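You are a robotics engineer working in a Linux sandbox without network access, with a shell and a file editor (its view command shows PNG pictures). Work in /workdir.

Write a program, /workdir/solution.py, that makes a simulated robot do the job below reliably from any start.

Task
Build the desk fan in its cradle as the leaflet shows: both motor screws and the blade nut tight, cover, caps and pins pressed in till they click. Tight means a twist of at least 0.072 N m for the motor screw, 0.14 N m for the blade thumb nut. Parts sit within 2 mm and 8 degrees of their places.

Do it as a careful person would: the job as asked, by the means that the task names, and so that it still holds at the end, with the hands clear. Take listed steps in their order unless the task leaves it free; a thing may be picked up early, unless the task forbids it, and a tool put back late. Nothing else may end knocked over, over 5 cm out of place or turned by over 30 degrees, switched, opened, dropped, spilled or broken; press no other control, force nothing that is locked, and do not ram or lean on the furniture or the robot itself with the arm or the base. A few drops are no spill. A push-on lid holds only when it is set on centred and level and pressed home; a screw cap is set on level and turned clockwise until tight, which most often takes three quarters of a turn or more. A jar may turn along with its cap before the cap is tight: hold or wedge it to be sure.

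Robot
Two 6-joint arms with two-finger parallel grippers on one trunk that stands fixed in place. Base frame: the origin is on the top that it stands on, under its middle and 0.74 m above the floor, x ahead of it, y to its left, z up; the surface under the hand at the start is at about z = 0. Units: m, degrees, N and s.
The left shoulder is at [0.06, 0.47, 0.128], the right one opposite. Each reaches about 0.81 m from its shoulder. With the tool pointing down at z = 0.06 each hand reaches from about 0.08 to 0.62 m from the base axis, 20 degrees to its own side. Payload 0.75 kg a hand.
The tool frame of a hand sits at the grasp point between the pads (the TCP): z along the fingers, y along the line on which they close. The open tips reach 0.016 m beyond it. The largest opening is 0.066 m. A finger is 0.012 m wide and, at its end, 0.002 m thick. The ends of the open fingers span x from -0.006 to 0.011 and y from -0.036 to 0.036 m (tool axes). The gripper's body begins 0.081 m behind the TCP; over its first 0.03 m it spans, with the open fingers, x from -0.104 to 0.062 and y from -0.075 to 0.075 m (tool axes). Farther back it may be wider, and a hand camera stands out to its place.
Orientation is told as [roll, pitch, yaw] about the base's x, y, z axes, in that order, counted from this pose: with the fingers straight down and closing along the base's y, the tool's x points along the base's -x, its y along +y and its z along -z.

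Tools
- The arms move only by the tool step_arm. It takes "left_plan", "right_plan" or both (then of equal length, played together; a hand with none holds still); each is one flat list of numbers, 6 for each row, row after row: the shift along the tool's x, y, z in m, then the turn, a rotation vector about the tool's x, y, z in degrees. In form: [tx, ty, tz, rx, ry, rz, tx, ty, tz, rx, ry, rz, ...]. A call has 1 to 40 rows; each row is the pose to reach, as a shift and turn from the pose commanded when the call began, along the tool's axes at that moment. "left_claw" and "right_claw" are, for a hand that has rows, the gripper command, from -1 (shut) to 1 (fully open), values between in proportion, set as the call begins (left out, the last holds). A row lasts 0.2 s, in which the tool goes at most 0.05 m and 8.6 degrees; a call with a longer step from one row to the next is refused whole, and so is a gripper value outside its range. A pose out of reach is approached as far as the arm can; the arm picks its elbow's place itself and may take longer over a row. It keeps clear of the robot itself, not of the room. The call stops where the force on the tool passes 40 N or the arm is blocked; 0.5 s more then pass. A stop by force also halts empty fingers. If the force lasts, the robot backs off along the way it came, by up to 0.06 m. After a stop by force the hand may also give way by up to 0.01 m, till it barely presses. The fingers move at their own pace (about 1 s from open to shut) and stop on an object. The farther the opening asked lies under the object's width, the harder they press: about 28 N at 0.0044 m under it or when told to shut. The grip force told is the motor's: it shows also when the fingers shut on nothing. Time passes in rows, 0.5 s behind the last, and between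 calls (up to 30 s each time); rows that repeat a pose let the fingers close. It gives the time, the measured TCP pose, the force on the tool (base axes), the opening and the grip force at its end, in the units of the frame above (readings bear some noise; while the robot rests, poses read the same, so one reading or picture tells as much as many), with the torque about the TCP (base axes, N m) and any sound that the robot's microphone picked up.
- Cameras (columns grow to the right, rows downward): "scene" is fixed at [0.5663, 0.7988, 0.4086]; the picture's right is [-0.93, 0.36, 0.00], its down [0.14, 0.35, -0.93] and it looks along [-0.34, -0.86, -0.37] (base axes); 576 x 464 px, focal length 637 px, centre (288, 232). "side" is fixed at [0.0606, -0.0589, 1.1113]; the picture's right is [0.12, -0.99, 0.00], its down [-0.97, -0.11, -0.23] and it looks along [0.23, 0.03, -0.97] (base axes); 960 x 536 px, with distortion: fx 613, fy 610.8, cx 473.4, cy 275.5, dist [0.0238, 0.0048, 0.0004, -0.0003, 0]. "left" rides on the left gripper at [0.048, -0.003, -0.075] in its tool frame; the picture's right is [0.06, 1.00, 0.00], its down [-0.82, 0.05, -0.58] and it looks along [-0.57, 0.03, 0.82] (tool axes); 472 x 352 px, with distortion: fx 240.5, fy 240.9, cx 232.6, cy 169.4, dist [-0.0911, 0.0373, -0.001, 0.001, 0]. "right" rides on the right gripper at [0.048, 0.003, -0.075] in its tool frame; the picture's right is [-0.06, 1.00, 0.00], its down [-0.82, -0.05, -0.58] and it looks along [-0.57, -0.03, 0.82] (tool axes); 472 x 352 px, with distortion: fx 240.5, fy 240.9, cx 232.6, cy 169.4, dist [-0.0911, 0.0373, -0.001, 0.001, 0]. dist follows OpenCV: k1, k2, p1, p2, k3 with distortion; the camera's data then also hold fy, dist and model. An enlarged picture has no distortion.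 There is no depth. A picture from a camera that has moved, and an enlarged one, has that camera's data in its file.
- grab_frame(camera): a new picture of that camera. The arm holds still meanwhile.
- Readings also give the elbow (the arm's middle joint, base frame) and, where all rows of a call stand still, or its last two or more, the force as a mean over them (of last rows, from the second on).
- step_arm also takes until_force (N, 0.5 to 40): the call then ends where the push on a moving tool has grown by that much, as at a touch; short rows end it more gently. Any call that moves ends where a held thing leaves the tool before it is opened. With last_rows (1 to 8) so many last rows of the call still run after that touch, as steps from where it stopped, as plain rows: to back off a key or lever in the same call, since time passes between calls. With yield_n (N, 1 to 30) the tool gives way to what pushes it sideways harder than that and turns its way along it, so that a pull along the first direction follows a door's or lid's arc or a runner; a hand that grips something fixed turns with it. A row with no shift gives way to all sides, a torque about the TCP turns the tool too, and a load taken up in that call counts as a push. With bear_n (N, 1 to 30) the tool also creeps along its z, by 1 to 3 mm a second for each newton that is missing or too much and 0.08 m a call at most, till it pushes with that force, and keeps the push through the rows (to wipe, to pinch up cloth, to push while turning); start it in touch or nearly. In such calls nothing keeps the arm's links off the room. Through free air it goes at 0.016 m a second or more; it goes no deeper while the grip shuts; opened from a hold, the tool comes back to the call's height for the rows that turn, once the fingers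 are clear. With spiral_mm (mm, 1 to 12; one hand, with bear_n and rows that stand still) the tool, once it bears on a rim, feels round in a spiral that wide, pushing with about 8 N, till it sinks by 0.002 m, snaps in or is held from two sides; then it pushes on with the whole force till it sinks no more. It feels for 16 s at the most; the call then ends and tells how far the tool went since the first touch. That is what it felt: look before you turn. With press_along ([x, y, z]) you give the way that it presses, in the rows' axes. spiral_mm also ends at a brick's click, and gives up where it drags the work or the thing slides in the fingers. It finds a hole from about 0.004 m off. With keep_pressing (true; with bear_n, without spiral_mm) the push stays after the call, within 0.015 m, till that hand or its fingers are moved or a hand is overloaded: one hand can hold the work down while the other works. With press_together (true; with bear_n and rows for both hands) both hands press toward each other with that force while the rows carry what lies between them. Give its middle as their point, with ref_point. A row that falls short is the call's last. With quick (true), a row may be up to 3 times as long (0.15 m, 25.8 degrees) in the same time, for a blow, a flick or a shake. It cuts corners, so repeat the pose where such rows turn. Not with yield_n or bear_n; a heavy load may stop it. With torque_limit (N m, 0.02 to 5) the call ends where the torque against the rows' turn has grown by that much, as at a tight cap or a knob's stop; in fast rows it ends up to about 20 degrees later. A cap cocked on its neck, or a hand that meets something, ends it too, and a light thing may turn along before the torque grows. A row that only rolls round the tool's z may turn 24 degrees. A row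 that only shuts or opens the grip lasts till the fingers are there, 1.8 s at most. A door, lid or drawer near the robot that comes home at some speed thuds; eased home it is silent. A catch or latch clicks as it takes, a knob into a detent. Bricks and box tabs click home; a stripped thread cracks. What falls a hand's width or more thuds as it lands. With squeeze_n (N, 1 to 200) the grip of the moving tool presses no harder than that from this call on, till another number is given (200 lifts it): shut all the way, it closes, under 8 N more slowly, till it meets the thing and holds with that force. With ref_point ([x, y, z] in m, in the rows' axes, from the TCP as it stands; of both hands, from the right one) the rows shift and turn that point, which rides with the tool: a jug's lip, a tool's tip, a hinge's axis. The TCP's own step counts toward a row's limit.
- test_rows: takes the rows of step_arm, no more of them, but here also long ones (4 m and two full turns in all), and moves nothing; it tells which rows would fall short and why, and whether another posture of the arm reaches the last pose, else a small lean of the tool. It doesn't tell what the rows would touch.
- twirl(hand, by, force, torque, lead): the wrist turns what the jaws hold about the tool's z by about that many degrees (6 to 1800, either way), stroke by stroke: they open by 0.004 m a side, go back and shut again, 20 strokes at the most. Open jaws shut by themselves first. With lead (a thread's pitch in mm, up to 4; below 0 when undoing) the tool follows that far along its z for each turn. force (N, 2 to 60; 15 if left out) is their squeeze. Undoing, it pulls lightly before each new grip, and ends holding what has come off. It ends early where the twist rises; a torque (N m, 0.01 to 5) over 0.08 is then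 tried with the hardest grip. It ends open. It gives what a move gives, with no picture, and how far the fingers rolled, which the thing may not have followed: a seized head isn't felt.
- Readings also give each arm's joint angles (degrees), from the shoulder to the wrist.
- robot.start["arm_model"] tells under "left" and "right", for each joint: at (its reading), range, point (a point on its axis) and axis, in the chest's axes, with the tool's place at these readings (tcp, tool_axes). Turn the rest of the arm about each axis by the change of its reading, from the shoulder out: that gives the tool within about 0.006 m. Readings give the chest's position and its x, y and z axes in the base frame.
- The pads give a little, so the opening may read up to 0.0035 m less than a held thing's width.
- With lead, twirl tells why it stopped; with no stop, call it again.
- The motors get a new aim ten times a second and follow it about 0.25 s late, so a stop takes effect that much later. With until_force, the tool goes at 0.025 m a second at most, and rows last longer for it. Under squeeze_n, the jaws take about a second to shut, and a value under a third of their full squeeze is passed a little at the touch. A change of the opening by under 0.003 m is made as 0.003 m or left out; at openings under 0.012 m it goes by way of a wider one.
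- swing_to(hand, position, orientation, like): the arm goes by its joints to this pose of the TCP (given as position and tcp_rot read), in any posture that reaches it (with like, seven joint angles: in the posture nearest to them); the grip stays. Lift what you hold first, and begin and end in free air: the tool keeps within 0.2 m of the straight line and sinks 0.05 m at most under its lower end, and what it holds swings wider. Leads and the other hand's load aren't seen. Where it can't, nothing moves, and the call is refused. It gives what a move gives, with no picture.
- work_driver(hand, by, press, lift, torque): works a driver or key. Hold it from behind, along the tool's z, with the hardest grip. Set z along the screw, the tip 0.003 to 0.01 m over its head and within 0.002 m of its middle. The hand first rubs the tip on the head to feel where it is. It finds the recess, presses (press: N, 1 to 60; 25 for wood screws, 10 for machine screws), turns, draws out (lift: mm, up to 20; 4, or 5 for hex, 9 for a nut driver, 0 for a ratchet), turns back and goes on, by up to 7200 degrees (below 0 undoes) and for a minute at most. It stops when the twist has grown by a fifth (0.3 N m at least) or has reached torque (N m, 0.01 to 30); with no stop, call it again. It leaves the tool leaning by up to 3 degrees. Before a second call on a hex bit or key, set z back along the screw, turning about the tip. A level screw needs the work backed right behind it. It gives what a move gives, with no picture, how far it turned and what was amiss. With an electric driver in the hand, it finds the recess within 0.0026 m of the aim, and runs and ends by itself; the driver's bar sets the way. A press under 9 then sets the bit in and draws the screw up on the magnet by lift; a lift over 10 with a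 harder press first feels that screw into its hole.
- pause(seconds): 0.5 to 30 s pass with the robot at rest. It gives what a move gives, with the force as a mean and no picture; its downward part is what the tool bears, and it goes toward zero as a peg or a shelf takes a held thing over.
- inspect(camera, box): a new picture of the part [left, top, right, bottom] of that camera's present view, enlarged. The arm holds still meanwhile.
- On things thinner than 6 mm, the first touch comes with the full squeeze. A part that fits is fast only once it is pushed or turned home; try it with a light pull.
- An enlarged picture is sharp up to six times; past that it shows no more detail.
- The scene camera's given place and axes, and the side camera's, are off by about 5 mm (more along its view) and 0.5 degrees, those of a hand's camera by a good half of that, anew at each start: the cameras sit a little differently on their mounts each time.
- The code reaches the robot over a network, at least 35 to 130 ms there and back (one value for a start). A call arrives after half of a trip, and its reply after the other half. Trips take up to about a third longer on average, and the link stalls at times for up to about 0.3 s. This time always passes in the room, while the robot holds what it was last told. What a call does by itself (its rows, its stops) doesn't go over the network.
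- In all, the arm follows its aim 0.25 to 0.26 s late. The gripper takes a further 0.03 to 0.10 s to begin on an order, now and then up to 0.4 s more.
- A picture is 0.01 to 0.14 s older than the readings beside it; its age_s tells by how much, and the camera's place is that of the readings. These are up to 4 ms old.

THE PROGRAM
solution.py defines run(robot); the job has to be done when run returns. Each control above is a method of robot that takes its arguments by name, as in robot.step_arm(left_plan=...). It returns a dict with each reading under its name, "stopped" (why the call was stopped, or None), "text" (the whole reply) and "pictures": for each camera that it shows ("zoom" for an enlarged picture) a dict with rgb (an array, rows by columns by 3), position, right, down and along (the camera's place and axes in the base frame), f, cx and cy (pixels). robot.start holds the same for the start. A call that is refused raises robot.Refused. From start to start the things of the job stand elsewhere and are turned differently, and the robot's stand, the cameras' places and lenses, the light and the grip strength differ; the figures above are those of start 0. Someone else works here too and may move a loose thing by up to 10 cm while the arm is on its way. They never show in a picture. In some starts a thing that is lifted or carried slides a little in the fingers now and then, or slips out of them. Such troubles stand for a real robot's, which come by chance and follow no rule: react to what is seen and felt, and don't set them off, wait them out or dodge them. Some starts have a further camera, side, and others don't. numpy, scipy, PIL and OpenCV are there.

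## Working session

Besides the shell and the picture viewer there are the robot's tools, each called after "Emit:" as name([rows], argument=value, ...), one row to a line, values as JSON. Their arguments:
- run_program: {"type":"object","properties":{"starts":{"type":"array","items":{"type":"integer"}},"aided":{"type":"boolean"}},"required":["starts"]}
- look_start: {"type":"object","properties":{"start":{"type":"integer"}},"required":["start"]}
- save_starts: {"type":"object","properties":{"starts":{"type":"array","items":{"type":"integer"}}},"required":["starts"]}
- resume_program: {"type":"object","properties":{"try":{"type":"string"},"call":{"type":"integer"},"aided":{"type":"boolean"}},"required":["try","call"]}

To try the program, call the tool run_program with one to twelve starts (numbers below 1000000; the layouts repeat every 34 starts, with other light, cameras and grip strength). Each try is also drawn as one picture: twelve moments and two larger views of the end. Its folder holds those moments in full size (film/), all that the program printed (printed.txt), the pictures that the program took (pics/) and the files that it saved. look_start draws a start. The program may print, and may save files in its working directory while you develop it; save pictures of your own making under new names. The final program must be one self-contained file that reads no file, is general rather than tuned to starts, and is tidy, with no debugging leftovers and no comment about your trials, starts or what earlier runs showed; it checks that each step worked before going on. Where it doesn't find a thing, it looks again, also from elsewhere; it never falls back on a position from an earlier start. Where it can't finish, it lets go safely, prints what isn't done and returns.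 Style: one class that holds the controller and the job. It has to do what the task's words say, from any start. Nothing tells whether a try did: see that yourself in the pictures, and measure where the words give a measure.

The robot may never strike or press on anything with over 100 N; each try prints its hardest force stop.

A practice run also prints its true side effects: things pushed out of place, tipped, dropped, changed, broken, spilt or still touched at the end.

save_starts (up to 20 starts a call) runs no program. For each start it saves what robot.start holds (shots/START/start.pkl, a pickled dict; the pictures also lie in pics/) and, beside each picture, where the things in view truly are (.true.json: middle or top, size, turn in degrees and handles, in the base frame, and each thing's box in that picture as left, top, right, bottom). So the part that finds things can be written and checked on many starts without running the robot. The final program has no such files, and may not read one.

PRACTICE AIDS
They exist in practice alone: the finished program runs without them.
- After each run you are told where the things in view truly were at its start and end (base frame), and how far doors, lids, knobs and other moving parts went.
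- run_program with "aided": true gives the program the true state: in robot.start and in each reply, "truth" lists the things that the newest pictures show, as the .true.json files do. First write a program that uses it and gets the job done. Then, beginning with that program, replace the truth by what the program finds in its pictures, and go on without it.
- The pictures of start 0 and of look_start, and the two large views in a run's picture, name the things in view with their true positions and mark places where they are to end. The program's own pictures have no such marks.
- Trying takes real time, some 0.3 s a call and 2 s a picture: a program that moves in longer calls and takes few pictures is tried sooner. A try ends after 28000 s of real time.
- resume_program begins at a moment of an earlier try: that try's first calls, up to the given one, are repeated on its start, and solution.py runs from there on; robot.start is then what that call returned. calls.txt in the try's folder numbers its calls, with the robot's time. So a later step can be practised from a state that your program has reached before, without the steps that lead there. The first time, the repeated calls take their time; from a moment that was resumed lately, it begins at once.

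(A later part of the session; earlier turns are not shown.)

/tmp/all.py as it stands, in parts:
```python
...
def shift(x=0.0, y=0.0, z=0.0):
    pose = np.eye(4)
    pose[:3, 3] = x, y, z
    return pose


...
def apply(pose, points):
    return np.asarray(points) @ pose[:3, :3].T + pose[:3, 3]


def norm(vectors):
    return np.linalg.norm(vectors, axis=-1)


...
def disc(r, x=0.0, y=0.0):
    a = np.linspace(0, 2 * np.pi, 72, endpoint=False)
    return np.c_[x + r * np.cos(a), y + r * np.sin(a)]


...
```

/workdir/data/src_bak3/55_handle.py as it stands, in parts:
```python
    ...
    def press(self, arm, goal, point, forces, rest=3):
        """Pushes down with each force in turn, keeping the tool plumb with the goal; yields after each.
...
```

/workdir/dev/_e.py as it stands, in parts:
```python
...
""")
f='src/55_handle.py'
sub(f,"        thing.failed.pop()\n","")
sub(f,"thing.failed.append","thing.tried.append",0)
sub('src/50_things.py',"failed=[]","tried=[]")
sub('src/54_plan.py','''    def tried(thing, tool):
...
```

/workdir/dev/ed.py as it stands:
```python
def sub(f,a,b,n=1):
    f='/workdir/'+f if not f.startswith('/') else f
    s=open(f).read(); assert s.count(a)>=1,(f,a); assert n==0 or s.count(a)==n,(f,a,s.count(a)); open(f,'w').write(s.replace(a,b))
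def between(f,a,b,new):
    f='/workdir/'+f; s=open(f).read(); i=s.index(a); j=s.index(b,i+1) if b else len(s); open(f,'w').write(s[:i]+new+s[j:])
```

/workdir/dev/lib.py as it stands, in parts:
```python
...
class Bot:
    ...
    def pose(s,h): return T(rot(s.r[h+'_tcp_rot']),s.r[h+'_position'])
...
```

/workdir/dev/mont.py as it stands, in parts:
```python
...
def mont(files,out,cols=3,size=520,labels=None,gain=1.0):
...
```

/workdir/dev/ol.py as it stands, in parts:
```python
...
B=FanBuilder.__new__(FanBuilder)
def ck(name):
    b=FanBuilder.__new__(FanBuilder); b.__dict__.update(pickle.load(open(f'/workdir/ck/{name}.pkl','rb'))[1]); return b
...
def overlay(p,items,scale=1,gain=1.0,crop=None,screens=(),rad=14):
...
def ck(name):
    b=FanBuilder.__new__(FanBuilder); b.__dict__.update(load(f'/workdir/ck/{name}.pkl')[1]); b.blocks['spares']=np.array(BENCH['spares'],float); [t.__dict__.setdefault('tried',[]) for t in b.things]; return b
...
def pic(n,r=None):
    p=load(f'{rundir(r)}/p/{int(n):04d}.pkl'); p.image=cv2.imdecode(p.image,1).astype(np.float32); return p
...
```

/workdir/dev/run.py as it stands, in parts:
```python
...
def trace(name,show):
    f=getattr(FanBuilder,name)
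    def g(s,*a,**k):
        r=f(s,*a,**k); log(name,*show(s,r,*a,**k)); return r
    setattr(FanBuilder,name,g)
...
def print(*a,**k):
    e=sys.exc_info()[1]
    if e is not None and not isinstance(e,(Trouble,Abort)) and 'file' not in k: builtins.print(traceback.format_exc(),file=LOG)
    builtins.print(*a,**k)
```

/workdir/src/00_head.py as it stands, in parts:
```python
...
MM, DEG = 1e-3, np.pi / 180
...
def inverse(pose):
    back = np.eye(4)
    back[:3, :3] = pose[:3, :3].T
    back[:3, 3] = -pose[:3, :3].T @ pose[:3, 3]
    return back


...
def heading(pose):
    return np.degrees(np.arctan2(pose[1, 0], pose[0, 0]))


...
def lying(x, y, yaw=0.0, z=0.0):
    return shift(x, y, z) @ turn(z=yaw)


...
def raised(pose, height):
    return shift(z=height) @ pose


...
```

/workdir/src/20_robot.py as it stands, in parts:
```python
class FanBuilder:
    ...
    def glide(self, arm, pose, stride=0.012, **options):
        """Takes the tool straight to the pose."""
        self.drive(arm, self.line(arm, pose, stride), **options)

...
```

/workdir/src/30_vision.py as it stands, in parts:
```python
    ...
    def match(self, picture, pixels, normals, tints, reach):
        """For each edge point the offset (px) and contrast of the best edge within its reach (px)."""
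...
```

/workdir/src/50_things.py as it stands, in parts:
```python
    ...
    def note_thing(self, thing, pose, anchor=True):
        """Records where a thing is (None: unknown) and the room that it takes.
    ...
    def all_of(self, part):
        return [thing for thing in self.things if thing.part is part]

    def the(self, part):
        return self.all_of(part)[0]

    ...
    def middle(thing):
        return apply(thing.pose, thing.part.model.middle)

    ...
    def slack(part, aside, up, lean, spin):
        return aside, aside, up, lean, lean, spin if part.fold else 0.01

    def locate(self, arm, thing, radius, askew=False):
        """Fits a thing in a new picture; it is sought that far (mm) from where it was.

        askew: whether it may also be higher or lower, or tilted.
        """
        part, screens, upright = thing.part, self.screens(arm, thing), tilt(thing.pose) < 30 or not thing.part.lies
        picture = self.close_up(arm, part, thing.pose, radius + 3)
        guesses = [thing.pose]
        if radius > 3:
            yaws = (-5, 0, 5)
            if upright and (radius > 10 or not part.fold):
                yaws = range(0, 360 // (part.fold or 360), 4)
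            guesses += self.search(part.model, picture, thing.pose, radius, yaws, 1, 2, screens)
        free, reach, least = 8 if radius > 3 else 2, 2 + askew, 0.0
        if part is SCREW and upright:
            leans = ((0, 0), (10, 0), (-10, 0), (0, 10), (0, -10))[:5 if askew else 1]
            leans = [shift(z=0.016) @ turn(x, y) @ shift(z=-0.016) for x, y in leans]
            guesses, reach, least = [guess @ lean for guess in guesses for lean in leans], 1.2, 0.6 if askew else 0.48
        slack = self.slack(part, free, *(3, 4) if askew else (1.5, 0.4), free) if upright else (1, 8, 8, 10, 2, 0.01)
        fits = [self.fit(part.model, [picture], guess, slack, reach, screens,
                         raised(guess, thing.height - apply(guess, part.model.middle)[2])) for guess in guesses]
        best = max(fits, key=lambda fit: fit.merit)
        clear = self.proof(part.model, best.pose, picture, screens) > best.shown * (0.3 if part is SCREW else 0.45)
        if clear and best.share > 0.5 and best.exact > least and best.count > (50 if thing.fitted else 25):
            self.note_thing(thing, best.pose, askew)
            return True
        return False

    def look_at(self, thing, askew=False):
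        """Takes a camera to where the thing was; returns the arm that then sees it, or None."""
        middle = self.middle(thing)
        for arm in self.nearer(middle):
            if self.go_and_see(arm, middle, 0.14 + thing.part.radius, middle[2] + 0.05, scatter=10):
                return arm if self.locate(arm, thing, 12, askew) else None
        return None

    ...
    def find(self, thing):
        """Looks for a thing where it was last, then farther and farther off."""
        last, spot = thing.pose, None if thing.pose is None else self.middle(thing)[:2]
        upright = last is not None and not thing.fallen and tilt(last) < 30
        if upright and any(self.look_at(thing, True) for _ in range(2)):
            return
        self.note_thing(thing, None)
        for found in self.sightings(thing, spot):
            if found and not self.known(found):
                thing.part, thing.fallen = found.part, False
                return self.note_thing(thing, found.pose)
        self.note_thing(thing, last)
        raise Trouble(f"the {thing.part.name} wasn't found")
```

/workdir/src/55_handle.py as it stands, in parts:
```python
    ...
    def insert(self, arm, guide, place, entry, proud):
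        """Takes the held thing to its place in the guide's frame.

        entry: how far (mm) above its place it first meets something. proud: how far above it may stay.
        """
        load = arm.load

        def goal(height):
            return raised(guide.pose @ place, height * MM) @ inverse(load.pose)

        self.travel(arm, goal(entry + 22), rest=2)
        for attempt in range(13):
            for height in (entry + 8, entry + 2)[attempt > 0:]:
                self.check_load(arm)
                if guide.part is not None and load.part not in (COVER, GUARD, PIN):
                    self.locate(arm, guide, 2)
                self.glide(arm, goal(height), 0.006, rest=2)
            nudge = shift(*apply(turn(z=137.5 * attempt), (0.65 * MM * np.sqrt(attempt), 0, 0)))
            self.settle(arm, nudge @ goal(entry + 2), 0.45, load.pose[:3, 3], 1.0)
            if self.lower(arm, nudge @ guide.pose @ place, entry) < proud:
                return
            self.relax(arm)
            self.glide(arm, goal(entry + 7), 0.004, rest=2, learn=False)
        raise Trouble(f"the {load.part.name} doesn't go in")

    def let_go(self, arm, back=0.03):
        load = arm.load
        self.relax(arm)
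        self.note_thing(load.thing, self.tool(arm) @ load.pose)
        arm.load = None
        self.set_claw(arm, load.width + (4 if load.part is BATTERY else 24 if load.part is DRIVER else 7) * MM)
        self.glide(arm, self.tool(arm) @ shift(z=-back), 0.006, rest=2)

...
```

```bash
cd /workdir; cp -r src data/src_bak14; cat > dev/e1.py <<'E'
from ed import *
sub('src/50_things.py','''        best = max(fits, key=lambda fit: fit.merit)
        clear = self.proof''','''        best = max(fits, key=lambda fit: fit.merit)
        if part is SCREW and upright:
            best = self.refit_screw(picture, best, thing.height, screens)
        clear = self.proof''')
sub('src/50_things.py','''    def look_at(self, thing''','''    def refit_screw(self, picture, first, height, screens):
        """The best fit of a standing screw round a first one: its rims lie so close that a fit may be one rim off."""
        plumb = shift(*apply(first.pose, (0, 0, 0.016))[:2], height - SCREW.model.middle[2])
        fits = [self.fit(SCREW.model, [picture], shift(*aside) @ plumb, self.slack(SCREW, 2, 1.5, 0.4, 0), 1, screens)
                for aside in [(0, 0), *disc(0.6 * MM)[::12]]]
        return max([first, *fits], key=lambda fit: fit.merit)

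    def look_at(self, thing''')
E
cd dev; python3 e1.py; cat > screwtest2.py <<'E'
from screwtest import *
E0=[];E1=[];X0=[];X1=[]
for r in rows:
    if r[0][:3]<'079': continue
    try: p=pic(r[1],r[0])
    except Exception: continue
    best,screens,prior=p.fits['motor screw']
    new=B.refit_screw(p,best,apply(prior,SCREW.model.middle)[2],screens)
    X0.append(best.exact);X1.append(new.exact)
    if r[2]:
        d=(apply(new.pose,(0,0,.0085))-apply(best.pose,(0,0,.0085)))/MM; E0.append(r[5]);E1.append(r[5]+d)
    if new.exact<.63: print(r[:5],round(new.exact,2))
print(np.percentile(X0,[1,5,10,25,50,75]),np.percentile(X1,[1,5,10,25,50,75]))
for E in (E0,E1): E=np.array(E); print(np.percentile(norm(E[:,:2]),[50,90,99]),np.percentile(abs(E[:,2]),[50,90,99]))
E
time python3 screwtest2.py
```

```text
('079_start52', 551, False, 0.76, 0.45) 0.45
('085_start103', 904, True, 0.84, 0.53) 0.53
('085_start103', 906, True, 0.9, 0.56) 0.56
('086_start80', 553, False, 0.64, 0.34) 0.4
('086_start86', 601, False, 0.87, 0.55) 0.55
[0.4  0.56 0.63 0.69 0.73 0.77] [0.53 0.67 0.7  0.72 0.75 0.78]
[0.41 0.94 1.36] [0.3  1.   1.51]
[0.41 0.91 1.18] [0.28 1.   1.6 ]
real	0m17.858s
user	0m17.682s
sys	0m0.171s
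```

```bash
cd /workdir; cat > dev/e1.py <<'E'
from ed import *
sub('src/50_things.py','''[(0, 0), *disc(0.6 * MM)[::12]]]''','''[(0, 0), *disc(0.6 * MM)[::12], *disc(1.1 * MM)[4::9]]]''')
E
cd dev; python3 e1.py; time python3 screwtest2.py
# negatives: the same refit on the empty ear / empty places
cat > screwtest3.py <<'E'
from screwtest import *
import collections
out=collections.defaultdict(list)
for f in sorted(glob.glob('/workdir/runs/08[4-9]*_start*/log.txt')):
    run=f.split('/')[3]; first=True
    for l in open(f):
        if '===== setting the motor' in l: break
        m=re.match(r'\[(\d+) .*locate motor 5 True',l)
        if m: n=int(m.group(1))
    else: continue
    p=pic(n,run); M=p.fits['motor'][0].pose
    for x in (.026,-.026):
        g=shift(*apply(M,(x,0,.013))); sc=[(MOTOR.model,M)]
        b=B.fit(SCREW.model,[p],g,(8,8,3,4,4,.01),1.2,sc); b=B.refit_screw(p,b,g[2,3]+SCREW.model.middle[2],sc)
        if b.count>25: out['ear'].append(round(b.exact,2))
print(out)
E
python3 screwtest3.py
```

```text
('085_start103', 904, True, 0.84, 0.53) 0.53
('085_start103', 906, True, 0.9, 0.56) 0.56
('086_start80', 553, False, 0.64, 0.34) 0.41
('086_start86', 601, False, 0.87, 0.55) 0.55
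[0.4  0.56 0.63 0.69 0.73 0.77] [0.55 0.68 0.7  0.72 0.75 0.78]
[0.41 0.94 1.36] [0.3  1.   1.51]
[0.41 0.91 1.18] [0.28 1.   1.6 ]
defaultdict(<class 'list'>, {'ear': [np.float64(0.33), np.float64(0.29), np.float64(0.28), np.float64(0.32), np.float64(0.37), np.float64(0.31), np.float64(0.34), np.float64(0.38), np.float64(0.37), np.float64(0.32), np.float64(0.38), np.float64(0.26), np.float64(0.31), np.float64(0.35), np.float64(0.28), np.float64(0.34), np.float64(0.33), np.float64(0.32), np.float64(0.38), np.float64(0.31), np.float64(0.28), np.float64(0.33), np.float64(0.33), np.float64(0.34), np.float64(0.28), np.float64(0.33), np.float64(0.35), np.float64(0.32), np.float64(0.38), np.float64(0.27), np.float64(0.3), np.float64(0.33), np.float64(0.31), np.float64(0.32), np.float64(0.32), np.float64(0.31), np.float64(0.34), np.float64(0.27), np.float64(0.32), np.float64(0.39)]})
real	0m36.175s
user	0m36.000s
sys	0m0.067s
```

```bash
cd /workdir/dev; cat > screwtest3.py <<'E'
from screwtest import *
import collections
out=collections.defaultdict(list)
fit=FanBuilder.fit
for f in sorted(glob.glob('/workdir/runs/08[46]*_start*/log.txt')):
    run=f.split('/')[3]; S=run.split('start')[1]
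    for l in open(f):
        if '===== setting the motor' in l: break
        m=re.match(r'\[(\d+) .*locate motor 5 True',l)
        if m: n=int(m.group(1))
    else: continue
    p=pic(n,run); M=p.fits['motor'][0].pose
    try: b=ck(S+'_motor')
    except Exception: continue
    b.close_up=lambda *a: p
    R=[]; rs=b.refit_screw
    b.refit_screw=lambda *a: (R.append(rs(*a)),R[-1])[1]
    t=b.all_of(SCREW)[0]
    for x in (.026,-.026):
        b.note_thing(t,shift(*apply(M,(x,0,.013)))); ok=b.locate(b.left,t,12,True); out['ear'].append((round(float(R[-1].exact),2),int(ok)))
print(out)
E
python3 screwtest3.py
```

```text
defaultdict(<class 'list'>, {'ear': [(0.36, 0), (0.42, 0), (0.42, 0), (0.34, 0), (0.38, 0), (0.46, 0), (0.44, 0), (0.39, 0), (0.38, 0), (0.4, 0), (0.34, 0), (0.37, 0), (0.49, 0), (0.36, 0), (0.37, 0), (0.39, 0), (0.41, 0), (0.38, 0), (0.47, 0), (0.42, 0), (0.48, 0), (0.4, 0), (0.43, 0), (0.39, 0), (0.36, 0), (0.38, 0), (0.48, 0), (0.7, 1)]})
```

```bash
cd /workdir/dev; cat >> screwtest3.py <<'E'
print(run,n,P6(R[-1].pose),R[-1].count,R[-1].shown,R[-1].share,P6(shift(*apply(M,(x,0,.013)))))
mont([rgb(p),overlay(p,[(SCREW.model,R[-1].pose)])],'/workdir/v/a.png',2,600,['',''])
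E
python3 screwtest3.py | tail -1
```

```text
086_start90 425 [25.27 33.07 18.08 11.06  0.33  0.03] 68.0 69 0.9855072463768116 [25.37 29.71 23.72  0.    0.    0.  ]
```

View /workdir/v/a.png

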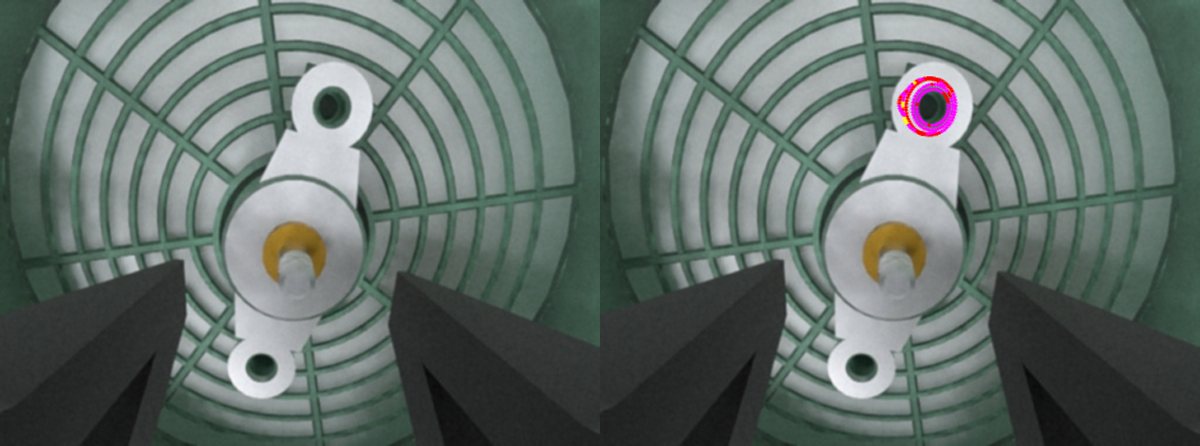

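```bash
cd /workdir; dev/py <<'E'
b=ck('86_motor'); t=b.the(MOTOR)
last=pic(439,'086_start86').fits['motor'][0].pose
for n in (456,472,480,497,506,515):
    p=pic(n,'086_start86'); r,sc,pr=p.fits['motor']
    b.close_up=lambda *a: p; b.screens=lambda *a: sc
    for rad in (4,12):
        b.note_thing(t,last); R=[]; fit=b.fit
        ok=b.locate(b.left,t,rad); f=B.fit(MOTOR.model,[p],t.pose,(2,2,1.5,.4,.4,2),1,sc)
        print(n,rad,ok,P6(t.pose),round(f.share,2),round(f.exact,2))
    h=b.the(HOUSING); sc2=sc[:1]
    f=B.fit(HOUSING.model,[p],h.pose,(2,2,1.5,.4,.4,2),2,[s for s in sc if s[0] is not HOUSING.model]+[(MOTOR.model,t.pose)]); print('  housing',P6(f.pose),f.share,f.count)
E
grep -n "086_start86" -A0 ck/index.txt; tail -3 runs/086_start86/log.txt; cat dev/natural.py
```

```text
456 4 True [ 0.3  28.8  11.32 -0.02 -0.23 10.05] 0.94 0.74
456 12 False [ 0.62 28.5  11.32  0.02 -0.21  2.47] 0.5 0.36
  housing [ 0.94 -0.32  8.7   0.15  0.22  0.75] 0.44585878952689795 10.254752159118652
472 4 True [ 0.68 28.81 11.49 -0.09 -0.32 10.27] 0.9 0.65
472 12 True [ 0.67 28.81 11.49 -0.08 -0.32 10.28] 0.9 0.65
  housing [ 0.46 -0.35  7.81  0.11  0.17  0.27] 0.5787008315324783 18.518426609039306
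480 4 True [ 0.44 29.03 11.8   0.01 -0.41 10.32] 0.9 0.7
480 12 True [ 0.44 29.04 11.81  0.02 -0.41 10.32] 0.9 0.7
  housing [-0.7  -0.41  7.55  0.1   0.13 -0.79] 0.4497467664571909 11.693415927886964
497 4 True [ 0.7  28.76 11.65  0.04 -0.37 10.41] 0.91 0.69
497 12 True [ 0.32 28.73 11.09  0.02 -0.19 49.21] 0.98 0.75
  housing [-0.25 -0.67  7.67  0.13  0.13 -0.66] 0.36946083307266236 23.64549331665039
506 4 True [ 0.17 28.66 11.29  0.01 -0.16 10.45] 0.78 0.63
506 12 True [ 0.17 28.75 11.15  0.12 -0.14  0.18] 0.7 0.57
  housing [-0.36  0.16  7.66  0.1   0.16 -0.25] 0.5387714329887839 9.159114360809326
515 4 True [-0.08 28.49 11.26  0.01  0.05 10.51] 0.86 0.7
515 12 True [-0.01 28.49 11.27  0.01 -0.07  0.07] 0.72 0.6
  housing [0.08 0.26 8.36 0.13 0.19 0.15] 0.4375 7.0
817:86 cal 086_start86 95
--
824:86 survey 086_start86 243
--
834:86 clear 086_start86 314
--
837:86 housing 086_start86 339
--
842:86 motor 086_start86 389
    raise Trouble(f"the fingers can't get at the {thing.part.name}")
run.Trouble: the fingers can't get at the motor screw

import sys; sys.path.insert(0,'/workdir/dev'); from run import *; import run as R
@guarded
def run(robot):
    job(robot,limit=10)
```

```bash
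cd /workdir; cat > dev/e1.py <<'E'
from ed import *
sub('src/55_handle.py','''                    self.locate(arm, guide, 2)
                self.glide(arm, goal(height), 0.006, rest=2)''','''                    self.locate(arm, guide, 4 if attempt and guide.part is MOTOR else 2)
                self.glide(arm, goal(height), 0.006, rest=2)''')
sub('src/55_handle.py','''            if self.lower(arm, nudge @ guide.pose @ place, entry) < proud:
                return
''','''            height = self.lower(arm, nudge @ guide.pose @ place, entry)
            if guide.part is MOTOR and proud <= height < entry - 1.3:
                height = self.draw_ear(arm, guide.pose @ place)
            if height < proud:
                return
''')
sub('src/55_handle.py','''    def let_go(self''','''    def draw_ear(self, arm, seat):
        """With the held screw's tip in the motor's ear, feels for the boss under it; returns how far (mm) it stays up."""
        housing, motor, load = self.the(HOUSING), self.the(MOTOR), arm.load
        self.locate(arm, housing, 2)
        ways = apply(housing.pose, [(x, 0.029, 0) for x in (0.026, -0.026)])[:, :2] - seat[:2, 3]
        seat = shift(*ways[norm(ways).argmin()]) @ seat
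        for aside in [(0, 0), *disc(0.9 * MM)[::18]]:
            goal = shift(*aside) @ seat @ inverse(load.pose)
            if any(height < 4.5 for height in self.press(arm, goal, load.pose[:3, 3], (2.5, 2.5, 2.5), 2)):
                break
        square = heading(housing.pose) + 180 * round(heading(inverse(housing.pose) @ motor.pose) / 180)
        self.note_thing(motor, lying(*motor.pose[:2, 3], square, motor.pose[2, 3]))
        return self.lower(arm, seat, 3)

    def let_go(self''')
sub('src/50_things.py','''    def look_at(self, thing, askew=False):''','''    def look_at(self, thing, askew=False, slant=(0, 0)):''')
sub('src/50_things.py','''middle[2] + 0.05, scatter=10):''','''middle[2] + 0.05, slant, 10):''')
sub('src/50_things.py','''any(self.look_at(thing, True) for _ in range(2)):''','''any(self.look_at(thing, True, slant) for slant in ((0, 0), (14, 12))):''')
E
cd dev; python3 e1.py; cd ..; cat > solution.py <<'E'
import sys; sys.path.insert(0,'/workdir/dev'); from run import *; import run as R
def prep(b):
    low=FanBuilder.lower; todo=[{0:1.5,1:-2.5,2:4,3:-5,4:3,5:-2}[R.START%6]]
    def lower(s,arm,seat,entry):
        load=arm.load
        if todo and load.part is SCREW and entry==8.4:
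            h=low(s,arm,raised(seat,6.2*MM),2)
            if h>1.2: return 9
            d=todo.pop(); s.glide(arm,shift(0,d*MM)@raised(seat,6.2*MM)@inverse(load.pose),.001,rest=2,learn=False)
            s.glide(arm,shift(0,d*MM)@raised(seat,14*MM)@inverse(load.pose),.002,rest=2,learn=False)
            log('TURNED',d); return 9
        return low(s,arm,seat,entry)
    FanBuilder.lower=lower
    trace('draw_ear',lambda s,r,*a:(r,T('eared')))
@guarded
def run(robot):
    job(robot,until='tight',limit=3,prep=prep)
E
grep -n "^def heading" -A4 src/00_head.py; grep -n "^def shift" -A6 src/00_head.py
```

```text
66:def heading(pose):
67-    return np.degrees(np.arctan2(pose[1, 0], pose[0, 0]))
68-
69-
70-def tilt(pose):
25:def shift(x=0.0, y=0.0, z=0.0):
26-    pose = np.eye(4)
27-    pose[:3, 3] = x, y, z
28-    return pose
29-
30-
31-def turn(x=0.0, y=0.0, z=0.0):
```

Emit:
run_program(starts=[86,109,110,111,112,113], aided=true)

```text
start 86: the program ran to its end; ended at 1031 s after 621 calls; force stops 0; side effects: none; picture: runs/087_start86/film.png
truly, at the start (base frame, m): desk fan housing middle [0.171, 0.22, 0.024], turned 97.0 degrees; eared motor middle [0.407, 0.176, 0.023], turned 85.0 degrees; fan rotor middle [0.58, -0.355, 0.005], turned -40.0 degrees; battery pack middle [0.473, 0.191, 0.009], turned 108.0 degrees; speed board middle [0.097, -0.211, 0.014], turned 18.0 degrees; front guard middle [0.323, -0.269, 0.014], turned 10.0 degrees; motor screw middle [0.45, 0.055, 0.03], turned 0.0 degrees; motor screw middle [0.45, 0.015, 0.03], turned 0.0 degrees; push pin middle [0.317, -0.033, 0.013], turned -138.0 degrees; push pin middle [0.482, -0.167, 0.005], turned 147.0 degrees; push pin middle [0.55, -0.344, 0.011],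 turned -174.0 degrees; push pin middle [0.502, -0.365, 0.005], turned 82.0 degrees; blade thumb nut middle [0.324, 0.257, 0.007], turned -172.0 degrees; battery cover middle [0.322, -0.446, 0.01], turned 130.0 degrees; speed wheel cap middle [0.356, -0.579, 0.007], turned -13.0 degrees; hub cap middle [0.199, -0.371, 0.005], turned 81.0 degrees
truly, at the end (base frame, m): desk fan housing middle [0.317, -0.044, 0.032], turned 0.0 degrees; eared motor middle [0.317, -0.015, 0.034], turned -1.0 degrees; fan rotor middle [0.58, -0.355, 0.005], turned -40.0 degrees; battery pack middle [0.473, 0.191, 0.009], turned 108.0 degrees; speed board middle [0.097, -0.211, 0.014], turned 18.0 degrees; front guard middle [0.323, -0.269, 0.014], turned 10.0 degrees; motor screw middle [0.343, -0.015, 0.027], turned -149.0 degrees; motor screw middle [0.291, -0.015, 0.028], turned 148.0 degrees; push pin middle [0.177, 0.002, 0.005], turned 28.0 degrees; push pin middle [0.482, -0.167, 0.005], turned 147.0 degrees; push pin middle [0.178, -0.074, 0.005], turned -88.0 degrees; push pin middle [0.502, -0.365, 0.005], turned 82.0 degrees; blade thumb nut middle [0.324, 0.257, 0.007], turned -172.0 degrees; battery cover middle [0.322, -0.446, 0.01], turned 130.0 degrees; speed wheel cap middle [0.356, -0.579, 0.007], turned -13.0 degrees; hub cap middle [0.199, -0.371, 0.005], turned 81.0 degrees
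087_start86 last ck ['tight:621']

start 109: the program ran to its end; ended at 883 s after 546 calls; force stops 0; side effects: none; picture: runs/087_start109/film.png
truly, at the start (base frame, m): desk fan housing middle [0.124, 0.182, 0.024], turned 119.0 degrees; eared motor middle [0.558, 0.288, 0.023], turned 123.0 degrees; fan rotor middle [0.535, -0.413, 0.005], turned -104.0 degrees; battery pack middle [0.388, 0.213, 0.009], turned -7.0 degrees; speed board middle [0.366, -0.286, 0.014], turned 156.0 degrees; front guard middle [0.197, -0.253, 0.014], turned 180.0 degrees; motor screw middle [0.45, 0.055, 0.03], turned 0.0 degrees; motor screw middle [0.45, 0.015, 0.03], turned 0.0 degrees; push pin middle [0.334, 0.169, 0.005], turned -44.0 degrees; push pin middle [0.5, -0.32, 0.005], turned 47.0 degrees; push pin middle [0.405, 0.155, 0.005], turned 95.0 degrees; push pin middle [0.403, -0.385, 0.016], turned -125.0 degrees; blade thumb nut middle [0.32, 0.252, 0.007], turned -161.0 degrees; battery cover middle [0.265, -0.422, 0.01], turned 147.0 degrees; speed wheel cap middle [0.319, -0.542, 0.007], turned 106.0 degrees; hub cap middle [0.407, -0.386, 0.005], turned -126.0 degrees
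truly, at the end (base frame, m): desk fan housing middle [0.317, -0.045, 0.032], turned 0.0 degrees; eared motor middle [0.317, -0.016, 0.034], turned 1.0 degrees; fan rotor middle [0.535, -0.413, 0.005], turned -104.0 degrees; battery pack middle [0.388, 0.213, 0.009], turned -7.0 degrees; speed board middle [0.366, -0.286, 0.014], turned 156.0 degrees; front guard middle [0.197, -0.253, 0.014], turned 180.0 degrees; motor screw middle [0.343, -0.016, 0.027], turned -147.0 degrees; motor screw middle [0.291, -0.016, 0.028], turned 91.0 degrees; push pin middle [0.334, 0.169, 0.005], turned -44.0 degrees; push pin middle [0.5, -0.32, 0.005], turned 47.0 degrees; push pin middle [0.405, 0.155, 0.005], turned 95.0 degrees; push pin middle [0.179, 0.0, 0.005], turned -90.0 degrees; blade thumb nut middle [0.32, 0.252, 0.007], turned -161.0 degrees; battery cover middle [0.265, -0.422, 0.01], turned 147.0 degrees; speed wheel cap middle [0.319, -0.542, 0.007], turned 106.0 degrees; hub cap middle [0.407, -0.386, 0.005], turned -126.0 degrees
087_start109 last ck ['tight:546']

start 110: the program ran to its end; ended at 1220 s after 705 calls; force stops 0; side effects: none; picture: runs/087_start110/film.png
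truly, at the start (base frame, m): desk fan housing middle [0.235, 0.213, 0.024], turned -25.0 degrees; eared motor middle [0.422, 0.21, 0.023], turned -159.0 degrees; fan rotor middle [0.501, -0.493, 0.005], turned -25.0 degrees; battery pack middle [0.553, 0.31, 0.009], turned 102.0 degrees; speed board middle [0.39, -0.3, 0.014], turned 48.0 degrees; front guard middle [0.154, -0.231, 0.014], turned -39.0 degrees; motor screw middle [0.45, 0.015, 0.03], turned 0.0 degrees; push pin middle [0.437, 0.307, 0.005], turned 142.0 degrees; push pin middle [0.532, -0.294, 0.005], turned -130.0 degrees; push pin middle [0.462, -0.03, 0.011], turned 175.0 degrees; push pin middle [0.355, -0.042, 0.013], turned -121.0 degrees; blade thumb nut middle [0.499, 0.273, 0.007], turned -91.0 degrees; battery cover middle [0.265, -0.386, 0.01], turned -1.0 degrees; speed wheel cap middle [0.243, -0.453, 0.007], turned -9.0 degrees; hub cap middle [0.322, -0.232, 0.005], turned -62.0 degrees; electric cross screwdriver middle [0.312, 0.379, 0.159], turned 0.0 degrees
truly, at the end (base frame, m): desk fan housing middle [0.317, -0.045, 0.032], turned 0.0 degrees; eared motor middle [0.318, -0.016, 0.034], turned -179.0 degrees; fan rotor middle [0.501, -0.493, 0.005], turned -25.0 degrees; battery pack middle [0.553, 0.31, 0.009], turned 102.0 degrees; speed board middle [0.39, -0.3, 0.014], turned 48.0 degrees; front guard middle [0.154, -0.231, 0.014], turned -39.0 degrees; push pin middle [0.437, 0.307, 0.005], turned 142.0 degrees; push pin middle [0.562, -0.34, 0.005], turned 133.0 degrees; push pin middle [0.164, 0.059, 0.005], turned -89.0 degrees; push pin middle [0.178, 0.0, 0.005], turned -60.0 degrees; blade thumb nut middle [0.499, 0.273, 0.007], turned -91.0 degrees;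 battery cover middle [0.265, -0.386, 0.01], turned -1.0 degrees; speed wheel cap middle [0.243, -0.453, 0.007], turned -9.0 degrees; hub cap middle [0.322, -0.232, 0.005], turned -62.0 degrees; electric cross screwdriver middle [0.31, 0.38, 0.159], turned 0.0 degrees; way bar (green end pushed in: it drives in; red: o middle [0.311, 0.375, 0.109], slid to 0.005 (shut -0.005, open 0.005)
truly, parts that move: way bar (green end pushed in: it drives in; red: o slides from -5 (shut) to 5 (open) mm: 5 at the start, 5 to 5 on the way, 5 at the end; electric cross screwdriver shaft turns from 0 (shut) to 360 (open) degrees: 0 at the start, 0 to 0 on the way, 0 at the end
087_start110 last ck ['tight:705']

start 111: the program ran to its end; ended at 1079 s after 672 calls; force stops 0; side effects: none; picture: runs/087_start111/film.png
truly, at the start (base frame, m): desk fan housing middle [0.209, 0.194, 0.024], turned -156.0 degrees; eared motor middle [0.373, 0.221, 0.023], turned 82.0 degrees; fan rotor middle [0.564, -0.453, 0.005], turned 57.0 degrees; battery pack middle [0.62, 0.205, 0.009], turned -164.0 degrees; speed board middle [0.434, -0.214, 0.014], turned 70.0 degrees; front guard middle [0.165, -0.25, 0.014], turned 78.0 degrees; motor screw middle [0.45, 0.015, 0.03], turned 0.0 degrees; push pin middle [0.419, -0.05, 0.005], turned 1.0 degrees; push pin middle [0.2, -0.01, 0.005], turned -106.0 degrees; push pin middle [0.35, -0.014, 0.013], turned 88.0 degrees; push pin middle [0.58, -0.31, 0.005], turned 116.0 degrees; blade thumb nut middle [0.492, 0.166, 0.007], turned -122.0 degrees; battery cover middle [0.204, -0.443, 0.01], turned 97.0 degrees; speed wheel cap middle [0.295, -0.403, 0.007], turned -34.0 degrees; hub cap middle [0.329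, -0.306, 0.005], turned 135.0 degrees; electric cross screwdriver middle [0.312, 0.379, 0.159], turned 0.0 degrees
truly, at the end (base frame, m): desk fan housing middle [0.317, -0.045, 0.032], turned 0.0 degrees; eared motor middle [0.317, -0.016, 0.034], turned -2.0 degrees; fan rotor middle [0.564, -0.453, 0.005], turned 57.0 degrees; battery pack middle [0.62, 0.205, 0.009], turned -164.0 degrees; speed board middle [0.434, -0.214, 0.014], turned 70.0 degrees; front guard middle [0.165, -0.25, 0.014], turned 78.0 degrees; push pin middle [0.177, -0.076, 0.005], turned 127.0 degrees; push pin middle [0.2, -0.01, 0.005], turned -106.0 degrees; push pin middle [0.132, 0.03, 0.005], turned 26.0 degrees; push pin middle [0.58, -0.31, 0.005], turned 116.0 degrees; blade thumb nut middle [0.492, 0.166, 0.007], turned -122.0 degrees; battery cover middle [0.204, -0.443, 0.01], turned 97.0 degrees; speed wheel cap middle [0.295, -0.403, 0.007], turned -34.0 degrees; hub cap middle [0.329, -0.306, 0.005], turned 135.0 degrees; electric cross screwdriver middle [0.31, 0.381, 0.159], turned 1.0 degrees; way bar (green end pushed in: it drives in; red: o middle [0.311, 0.375, 0.109], slid to 0.005 (shut -0.005, open 0.005)
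truly, parts that move: way bar (green end pushed in: it drives in; red: o slides from -5 (shut) to 5 (open) mm: 5 at the start, 5 to 5 on the way, 5 at the end; electric cross screwdriver shaft turns from 0 (shut) to 360 (open) degrees: 0 at the start, 0 to 0 on the way, 0 at the end
882 s: something holds the left arm back
087_start111 last ck ['tight:672']

start 112: the program ran to its end; ended at 865 s after 554 calls; force stops 0; side effects: none; picture: runs/087_start112/film.png
truly, at the start (base frame, m): desk fan housing middle [0.111, 0.178, 0.024], turned 55.0 degrees; eared motor middle [0.297, 0.148, 0.023], turned 138.0 degrees; fan rotor middle [0.567, -0.328, 0.005], turned 7.0 degrees; battery pack middle [0.492, 0.356, 0.009], turned 68.0 degrees; speed board middle [0.445, -0.206, 0.014], turned 27.0 degrees; front guard middle [0.249, -0.258, 0.014], turned 151.0 degrees; motor screw middle [0.45, 0.055, 0.03], turned 0.0 degrees; push pin middle [0.276, -0.092, 0.013], turned -21.0 degrees; push pin middle [0.453, -0.124, 0.011], turned 138.0 degrees; push pin middle [0.482, -0.378, 0.005], turned -120.0 degrees; push pin middle [0.388, -0.19, 0.005], turned 133.0 degrees; blade thumb nut middle [0.397, 0.255, 0.007], turned 118.0 degrees; battery cover middle [0.306, -0.412, 0.01], turned -4.0 degrees; speed wheel cap middle [0.437, -0.565, 0.007], turned -23.0 degrees; hub cap middle [0.188, -0.44, 0.005], turned 81.0 degrees; electric cross screwdriver middle [0.312, 0.379, 0.159], turned 0.0 degrees
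truly, at the end (base frame, m): desk fan housing middle [0.316, -0.045, 0.032], turned 0.0 degrees; eared motor middle [0.317, -0.016, 0.034], turned 1.0 degrees; fan rotor middle [0.567, -0.328, 0.005], turned 7.0 degrees; battery pack middle [0.492, 0.356, 0.009], turned 68.0 degrees; speed board middle [0.445, -0.206, 0.014], turned 27.0 degrees; front guard middle [0.249, -0.258, 0.014], turned 151.0 degrees; motor screw middle [0.342, -0.016, 0.027], turned 19.0 degrees; push pin middle [0.176, 0.001, 0.005], turned -93.0 degrees; push pin middle [0.175, -0.061, 0.005], turned -60.0 degrees; push pin middle [0.482, -0.378, 0.005], turned -120.0 degrees; push pin middle [0.388, -0.19, 0.005], turned 133.0 degrees; blade thumb nut middle [0.397, 0.255, 0.007], turned 118.0 degrees; battery cover middle [0.306, -0.412, 0.01], turned -4.0 degrees; speed wheel cap middle [0.437, -0.565, 0.007], turned -23.0 degrees; hub cap middle [0.188, -0.44, 0.005], turned 81.0 degrees; electric cross screwdriver middle [0.312, 0.383, 0.159], turned 1.0 degrees
truly, parts that move: way bar (green end pushed in: it drives in; red: o slides from -5 (shut) to 5 (open) mm: 5 at the start, 5 to 5 on the way, 5 at the end; electric cross screwdriver shaft turns from 0 (shut) to 360 (open) degrees: 0 at the start, 0 to 0 on the way, 0 at the end
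087_start112 last ck ['tight:554']

start 113: the program ran to its end; ended at 982 s after 600 calls; force stops 0; side effects: none; picture: runs/087_start113/film.png
truly, at the start (base frame, m): desk fan housing middle [0.095, 0.213, 0.024], turned 123.0 degrees; eared motor middle [0.32, 0.202, 0.023], turned -35.0 degrees; fan rotor middle [0.489, -0.34, 0.005], turned -30.0 degrees; battery pack middle [0.427, 0.284, 0.009], turned -51.0 degrees; speed board middle [0.016, -0.26, 0.014], turned 110.0 degrees; front guard middle [0.167, -0.18, 0.014], turned 153.0 degrees; motor screw middle [0.4, 0.105, 0.03], turned 0.0 degrees; motor screw middle [0.4, 0.065, 0.03], turned 0.0 degrees; push pin middle [0.45, 0.349, 0.005], turned -105.0 degrees; push pin middle [0.176, -0.068, 0.005], turned -142.0 degrees; push pin middle [0.295, 0.066, 0.013], turned 64.0 degrees; push pin middle [0.357, 0.008, 0.005], turned -165.0 degrees; blade thumb nut middle [0.458, 0.374, 0.007], turned 140.0 degrees; battery cover middle [0.254, -0.387, 0.01], turned -2.0 degrees; speed wheel cap middle [0.233, -0.478, 0.007], turned 106.0 degrees; hub cap middle [0.404, -0.523, 0.005], turned 5.0 degrees
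truly, at the end (base frame, m): desk fan housing middle [0.267, 0.005, 0.032], turned 0.0 degrees; eared motor middle [0.268, 0.035, 0.034], turned -179.0 degrees; fan rotor middle [0.489, -0.34, 0.005], turned -30.0 degrees; battery pack middle [0.427, 0.284, 0.009], turned -51.0 degrees; speed board middle [0.016, -0.26, 0.014], turned 110.0 degrees; front guard middle [0.167, -0.18, 0.014], turned 153.0 degrees; motor screw middle [0.293, 0.034, 0.028], turned -145.0 degrees; push pin middle [0.45, 0.349, 0.005], turned -105.0 degrees; push pin middle [0.126, 0.081, 0.005], turned 30.0 degrees; push pin middle [0.129, 0.006, 0.005], turned 28.0 degrees; push pin middle [0.097, -0.052, 0.005], turned -126.0 degrees; blade thumb nut middle [0.458, 0.374, 0.007], turned 140.0 degrees; battery cover middle [0.254, -0.387, 0.01], turned -2.0 degrees; speed wheel cap middle [0.233, -0.478, 0.007], turned 106.0 degrees; hub cap middle [0.404, -0.523, 0.005], turned 5.0 degrees; electric cross screwdriver middle [0.265, 0.43, 0.159], turned 1.0 degrees
087_start113 last ck ['tight:600']
```

```bash
cd /workdir; for s in 86 109 110 111 112 113; do echo == $s; sed -n '/===== setting the motor/,/===== tight/p' runs/087_start$s/log.txt | grep -E "TURNED|lower|draw_ear|press|TROUBLE|locate motor 5|>> pick" | sed -E 's/share.*moved/ /' | cut -c1-170 | awk '/locate motor 5/ && !t {next} /TURNED/{t=1} /pick/{t=0} {print}'; done; sed -n '/===== tight/,$p' runs/087_start111/log.txt | cut -c1-170 | head -70
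```

```text
== 86
[408 739s 455r] >> pick motor screw 11 left  lean 10 at [133.05 100.    21.  ]
[443 785s 473r] lower -5.9 off [-1.62  0.18 -5.91  0.39  0.46  0.36] xy [-1.58  0.21]
[445 790s 475r] TURNED 4
[449 792s 478r] locate motor 5 True   [ 0.69  0.6   0.83  0.02 -0.11  7.18] ERR [ 0.8 -0.1  1. ]
[462 808s 484r] lower -1.1 off [-1.22 -2.31 -1.09 -0.32  0.18  0.13] xy [-1.12 -2.35]
[467 813s 487r] locate motor 5 True   [-0.94 -0.38 -0.06 -0.08  0.29 -0.34] ERR [-0.1 -0.5  0.1]
[467 813s 488r] >> pick motor screw 12 left  lean 10 at [133.05  60.    21.  ]
[517 877s 515r] lower 0.2 off [ 0.3  -0.39  0.16  0.16  0.08 -0.18] xy [-0.49 -0.08]
== 109
[331 583s 391r] >> pick motor screw 11 left  lean 10 at [133.05 100.    21.  ]
[366 626s 410r] lower -6.8 off [-1.2   0.72 -6.76  0.5   0.34 -0.05] xy [-1.16  0.74]
[368 632s 412r] TURNED -2.5
[372 634s 415r] locate motor 5 True   [-0.31 -0.4   1.69  0.27  0.04 -1.68] ERR [-2.6 -1.7  0.7]
[381 646s 420r] lower 6.4 off [ 0.38 -0.45  6.42 -0.3  -0.25  0.06] xy [ 0.38 -0.48]
[385 650s 423r] press [6.4, 6.4, 6.5]
[388 654s 425r] press [6.4, 6.4, 6.4]
[391 658s 427r] press [6.4, 6.3, 6.1]
[394 661s 430r] press [6.2, 6.2, 6.2]
[397 665s 432r] press [6.2, 6.0, 6.3]
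[398 667s 433r] lower 6.4 off [ 0.93 -3.09  6.42 -0.87 -0.41  0.03] xy [ 1.09 -3.08]
[398 667s 433r] draw_ear 6.397009578302817 [('eared motor', [0.0, 29.0, 34.0], 5.0, 0)]
[402 670s 435r] locate motor 5 True   [ 0.36  0.18 -0.75 -0.1  -0.06  0.36] ERR [ 0.9 -0.2  0.9]
[413 684s 441r] lower -1.3 off [-0.65  0.45 -1.35 -0.07  0.41  0.24] xy [-0.69  0.39]
[418 688s 444r] locate motor 5 True   [-0.84  1.13 -1.17  0.01 -0.08 -3.42] ERR [-0.1 -0.2  0.5]
[418 688s 444r] >> pick motor screw 12 left  lean 10 at [133.05  60.    21.  ]
[459 748s 472r] lower -0.7 off [-0.9  -0.37 -0.69 -0.04  0.43  0.04] xy [0.7  0.68]
== 110
[511 961s 595r] >> pick motor screw 11 left  lean 10 at [133.05 100.    21.  ]
[546 1004s 614r] lower -4.7 off [-1.42  1.05 -4.7   0.12  1.04  0.43] xy [-1.41  1.06]
[548 1008s 616r] TURNED 4
[552 1010s 618r] locate motor 5 True   [ 0.06 -0.07  0.4  -0.04 -0.08  4.3 ] ERR [ 0.2 -0.2  0.5]
[561 1021s 622r] lower -0.8 off [-0.66 -1.47 -0.82 -0.44  0.05 -0.22] xy [-0.53 -1.51]
[566 1025s 625r] locate motor 5 True   [-0.41 -0.54 -0.28 -0.05  0.2  -1.98] ERR [-0.1  0.3 -0.2]
[566 1025s 625r] >> pick motor screw 12 left  lean 10 at [133.05  60.    21.  ]
[610 1084s 651r] lower -0.9 off [-1.56  0.16 -0.87 -0.03  0.36 -0.07] xy [1.26 0.94]
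== 111
[392 683s 421r] >> pick motor screw 11 left  lean 0 at [133.05 100.    21.  ]
[432 727s 442r] lower -4.5 off [-0.26  1.35 -4.47  0.41  0.15 -0.08] xy [-0.25  1.35]
[434 732s 445r] TURNED -5
[438 735s 447r] locate motor 5 True   [ 0.79 -1.41  0.1  -0.06 -0.05 -2.54] ERR [-0.1  0.7  0.2]
[451 750s 453r] lower 5.0 off [ 1.57 -1.04  4.98 -0.61 -0.3   0.09] xy [ 1.51 -1.1 ]
[453 752s 455r] press [4.0]
[454 753s 455r] lower -0.9 off [ 1.02  1.27 -0.86  0.2   0.18  0.18] xy [1.08 1.23]
[454 753s 455r] draw_ear -0.858048130253617 [('eared motor', [0.0, 29.0, 34.0], -2.0, 0)]
[459 758s 459r] locate motor 5 True   [ 0.31  0.24 -0.21  0.04  0.01 -1.47] ERR [ 0.3 -0.1 -0. ]
[459 758s 460r] >> pick motor screw 12 left  lean 10 at [133.05  60.    21.  ]
[504 825s 489r] lower -0.7 off [-0.97 -0.   -0.65 -0.08  0.41  0.08] xy [-0.15  0.96]
== 112
[363 599s 399r] >> pick motor screw 11 left  lean 0 at [133.05 100.    21.  ]
[401 648s 422r] lower -3.5 off [ 0.67 -0.6  -3.48 -0.25 -0.1   0.05] xy [-0.64  0.61]
[403 652s 424r] TURNED 3
[407 655s 426r] locate motor 5 True   [-0.17  0.49 -0.15 -0.05 -0.16  1.43] ERR [ 0.7 -0.3  0. ]
[415 664s 430r] lower -0.3 off [-0.28  1.4  -0.3   0.23  0.19  0.15] xy [ 0.31 -1.39]
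[420 668s 433r] locate motor 5 True   [ 0.06  0.   -0.2   0.04 -0.12  0.4 ] ERR [ 0.7 -0.3 -0. ]
[420 668s 433r] >> pick motor screw 12 left  lean 10 at [133.05  60.    21.  ]
[461 731s 461r] lower -0.2 off [-0.52  0.24 -0.2   0.04  0.3  -0.28] xy [ 0.58 -0.03]
== 113
[411 717s 467r] >> pick motor screw 11 left  lean 0 at [133.05 100.    21.  ]
[441 751s 482r] lower -0.2 off [-0.14  0.73 -0.17  0.05  0.    0.25] xy [-0.14  0.73]
[443 754s 484r] TURNED -2
[447 756s 486r] locate motor 5 True   [ 0.34 -0.13  0.09 -0.04 -0.11 -1.71] ERR [ 0.7 -0.   0.5]
[451 763s 489r] lower 5.7 off [ 0.13 -1.01  5.66 -0.29 -0.07  0.08] xy [ 0.17 -1.01]
[455 767s 492r] press [5.8, 5.8, 5.8]
[458 771s 493r] press [5.4, 5.4, 4.1]
[459 772s 494r] lower -0.1 off [-0.41 -0.88 -0.14 -0.18  0.04 -0.02] xy [-0.36 -0.9 ]
[459 772s 494r] draw_ear -0.1426926600282298 [('eared motor', [0.0, 30.0, 34.0], -178.0, 0)]
[464 777s 497r] locate motor 5 True   [-0.05 -0.44 -0.43  0.04 -0.03  2.12] ERR [ 0.8 -0.5  0.1]
[464 777s 498r] >> pick motor screw 12 left  lean 0 at [133.05  60.    21.  ]
[501 828s 521r] lower 0.3 off [ 0.31 -0.61  0.25 -0.39 -0.22 -0.08] xy [0.13 0.67]
[510 831s 492r] ===== tightening the motor screws
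[513 837s 495r] locate electric driver 0 True share 0.87 ex 0.75 n 199 moved [-2.6   1.45  0.88  0.55  0.28  0.16]
[513 837s 495r] >> pick electric driver 0 left  lean 14 at [ -7.1  425.45   6.88]
[516 840s 496r] locate electric driver 0 True share 0.91 ex 0.78 n 206 moved [ 0.02  0.32 -0.02  0.04  0.01  0.05]
[518 843s 498r] locate electric driver 0 True share 0.88 ex 0.82 n 204 moved [ 0.5  -0.07 -0.45 -0.01 -0.06 -0.06]
[522 848s 499r] settle 0.77
[524 850s 499r] settle 0.30
[528 856s 502r] check_load electric driver w 0.0417 share 0.93 ex 0.87 n 246 moved [ 0.52 -0.51  0.05  0.02 -0.12 -0.18]
[534 870s 509r] press [0.6, 0.5]
[537 877s 514r] check_load electric driver w 0.0417 share 0.93 ex 0.83 n 248 moved [ 0.45 -0.5   0.02  0.04 -0.09 -0.23]
[541 882s 517r] TROUBLE something holds the left arm back
[541 882s 517r] >> recover
[548 897s 523r] >> insert electric driver [ -6.32 425.5    6.43   0.     0.     0.15]
[551 903s 526r] check_load electric driver w 0.0417 share 0.92 ex 0.83 n 244 moved [ 0.14 -0.52 -0.01  0.02  0.04 -0.36]
[554 905s 528r] check_load electric driver w 0.0417 share 0.93 ex 0.83 n 246 moved [ 0.03 -0.5  -0.04  0.03  0.08 -0.33]
[565 918s 532r] settle 1.41
[569 927s 536r] lower 0.0 off [-0.99 -0.91  0.01 -0.15  0.21 -0.13] xy [-0.99 -0.92]
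[575 935s 540r] locate electric driver 0 True share 0.89 ex 0.78 n 202 moved [-0.14 -3.74  1.   -1.07 -0.16 -3.98]
[575 935s 540r] >> pick electric driver 0 left  lean 14 at [ -7.19 424.76   7.43]
[578 939s 541r] locate electric driver 0 True share 0.89 ex 0.77 n 201 moved [ 0.04 -0.11 -0.34 -0.02  0.04  0.06]
[580 942s 542r] locate electric driver 0 True share 0.90 ex 0.85 n 207 moved [ 0.6   0.27 -0.81  0.06 -0.1   0.03]
[582 944s 542r] settle 0.45
[584 946s 543r] settle 0.63
[588 952s 546r] check_load electric driver w 0.0417 share 0.94 ex 0.86 n 248 moved [-0.14  0.23 -0.05  0.29  0.09 -0.05]
[594 967s 552r] press [0.3, 0.3]
[597 974s 556r] check_load electric driver w 0.0417 share 0.92 ex 0.80 n 244 moved [ 0.07  0.16  0.03  0.27  0.02 -0.12]
[608 987s 563r] settle 0.86
[614 996s 569r] TEXT heard: click
[614 996s 569r] press [-1.4, -3.0, -4.9, -6.0, -6.1]
[616 996s 570r] check_load electric driver w 0.0417 share 0.91 ex 0.80 n 241 moved [-2.31  0.04  0.16  0.23  0.95 -0.26]
[622 1005s 576r] check_load electric driver w 0.0417 share 0.92 ex 0.81 n 245 moved [-1.44  0.03  0.13  0.21  0.61 -0.14]
[633 1018s 583r] settle 0.41
[639 1028s 589r] TEXT heard: click
[639 1028s 589r] press [-1.6, -3.1, -4.5, -5.9, -6.1]
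[641 1028s 590r] check_load electric driver w 0.0417 share 0.97 ex 0.84 n 257 moved [-2.36 -0.27  0.24  0.1   0.94 -0.06]
[647 1041s 597r] >> insert electric driver [ -6.85 425.54   6.62   0.     0.     0.26]
[650 1048s 600r] check_load electric driver w 0.0417 share 0.92 ex 0.82 n 245 moved [-1.84 -0.34  0.21  0.07  0.75 -0.02]
[653 1050s 601r] check_load electric driver w 0.0417 share 0.93 ex 0.83 n 246 moved [-2.14 -0.36  0.16  0.07  0.87 -0.02]
[664 1062s 606r] settle 0.67
[668 1071s 610r] lower -0.4 off [-0.01 -0.69 -0.41 -0.11 -0.09  0.05] xy [-0.01 -0.69]
[672 1079s 612r] CHECKPOINT tight 672
```

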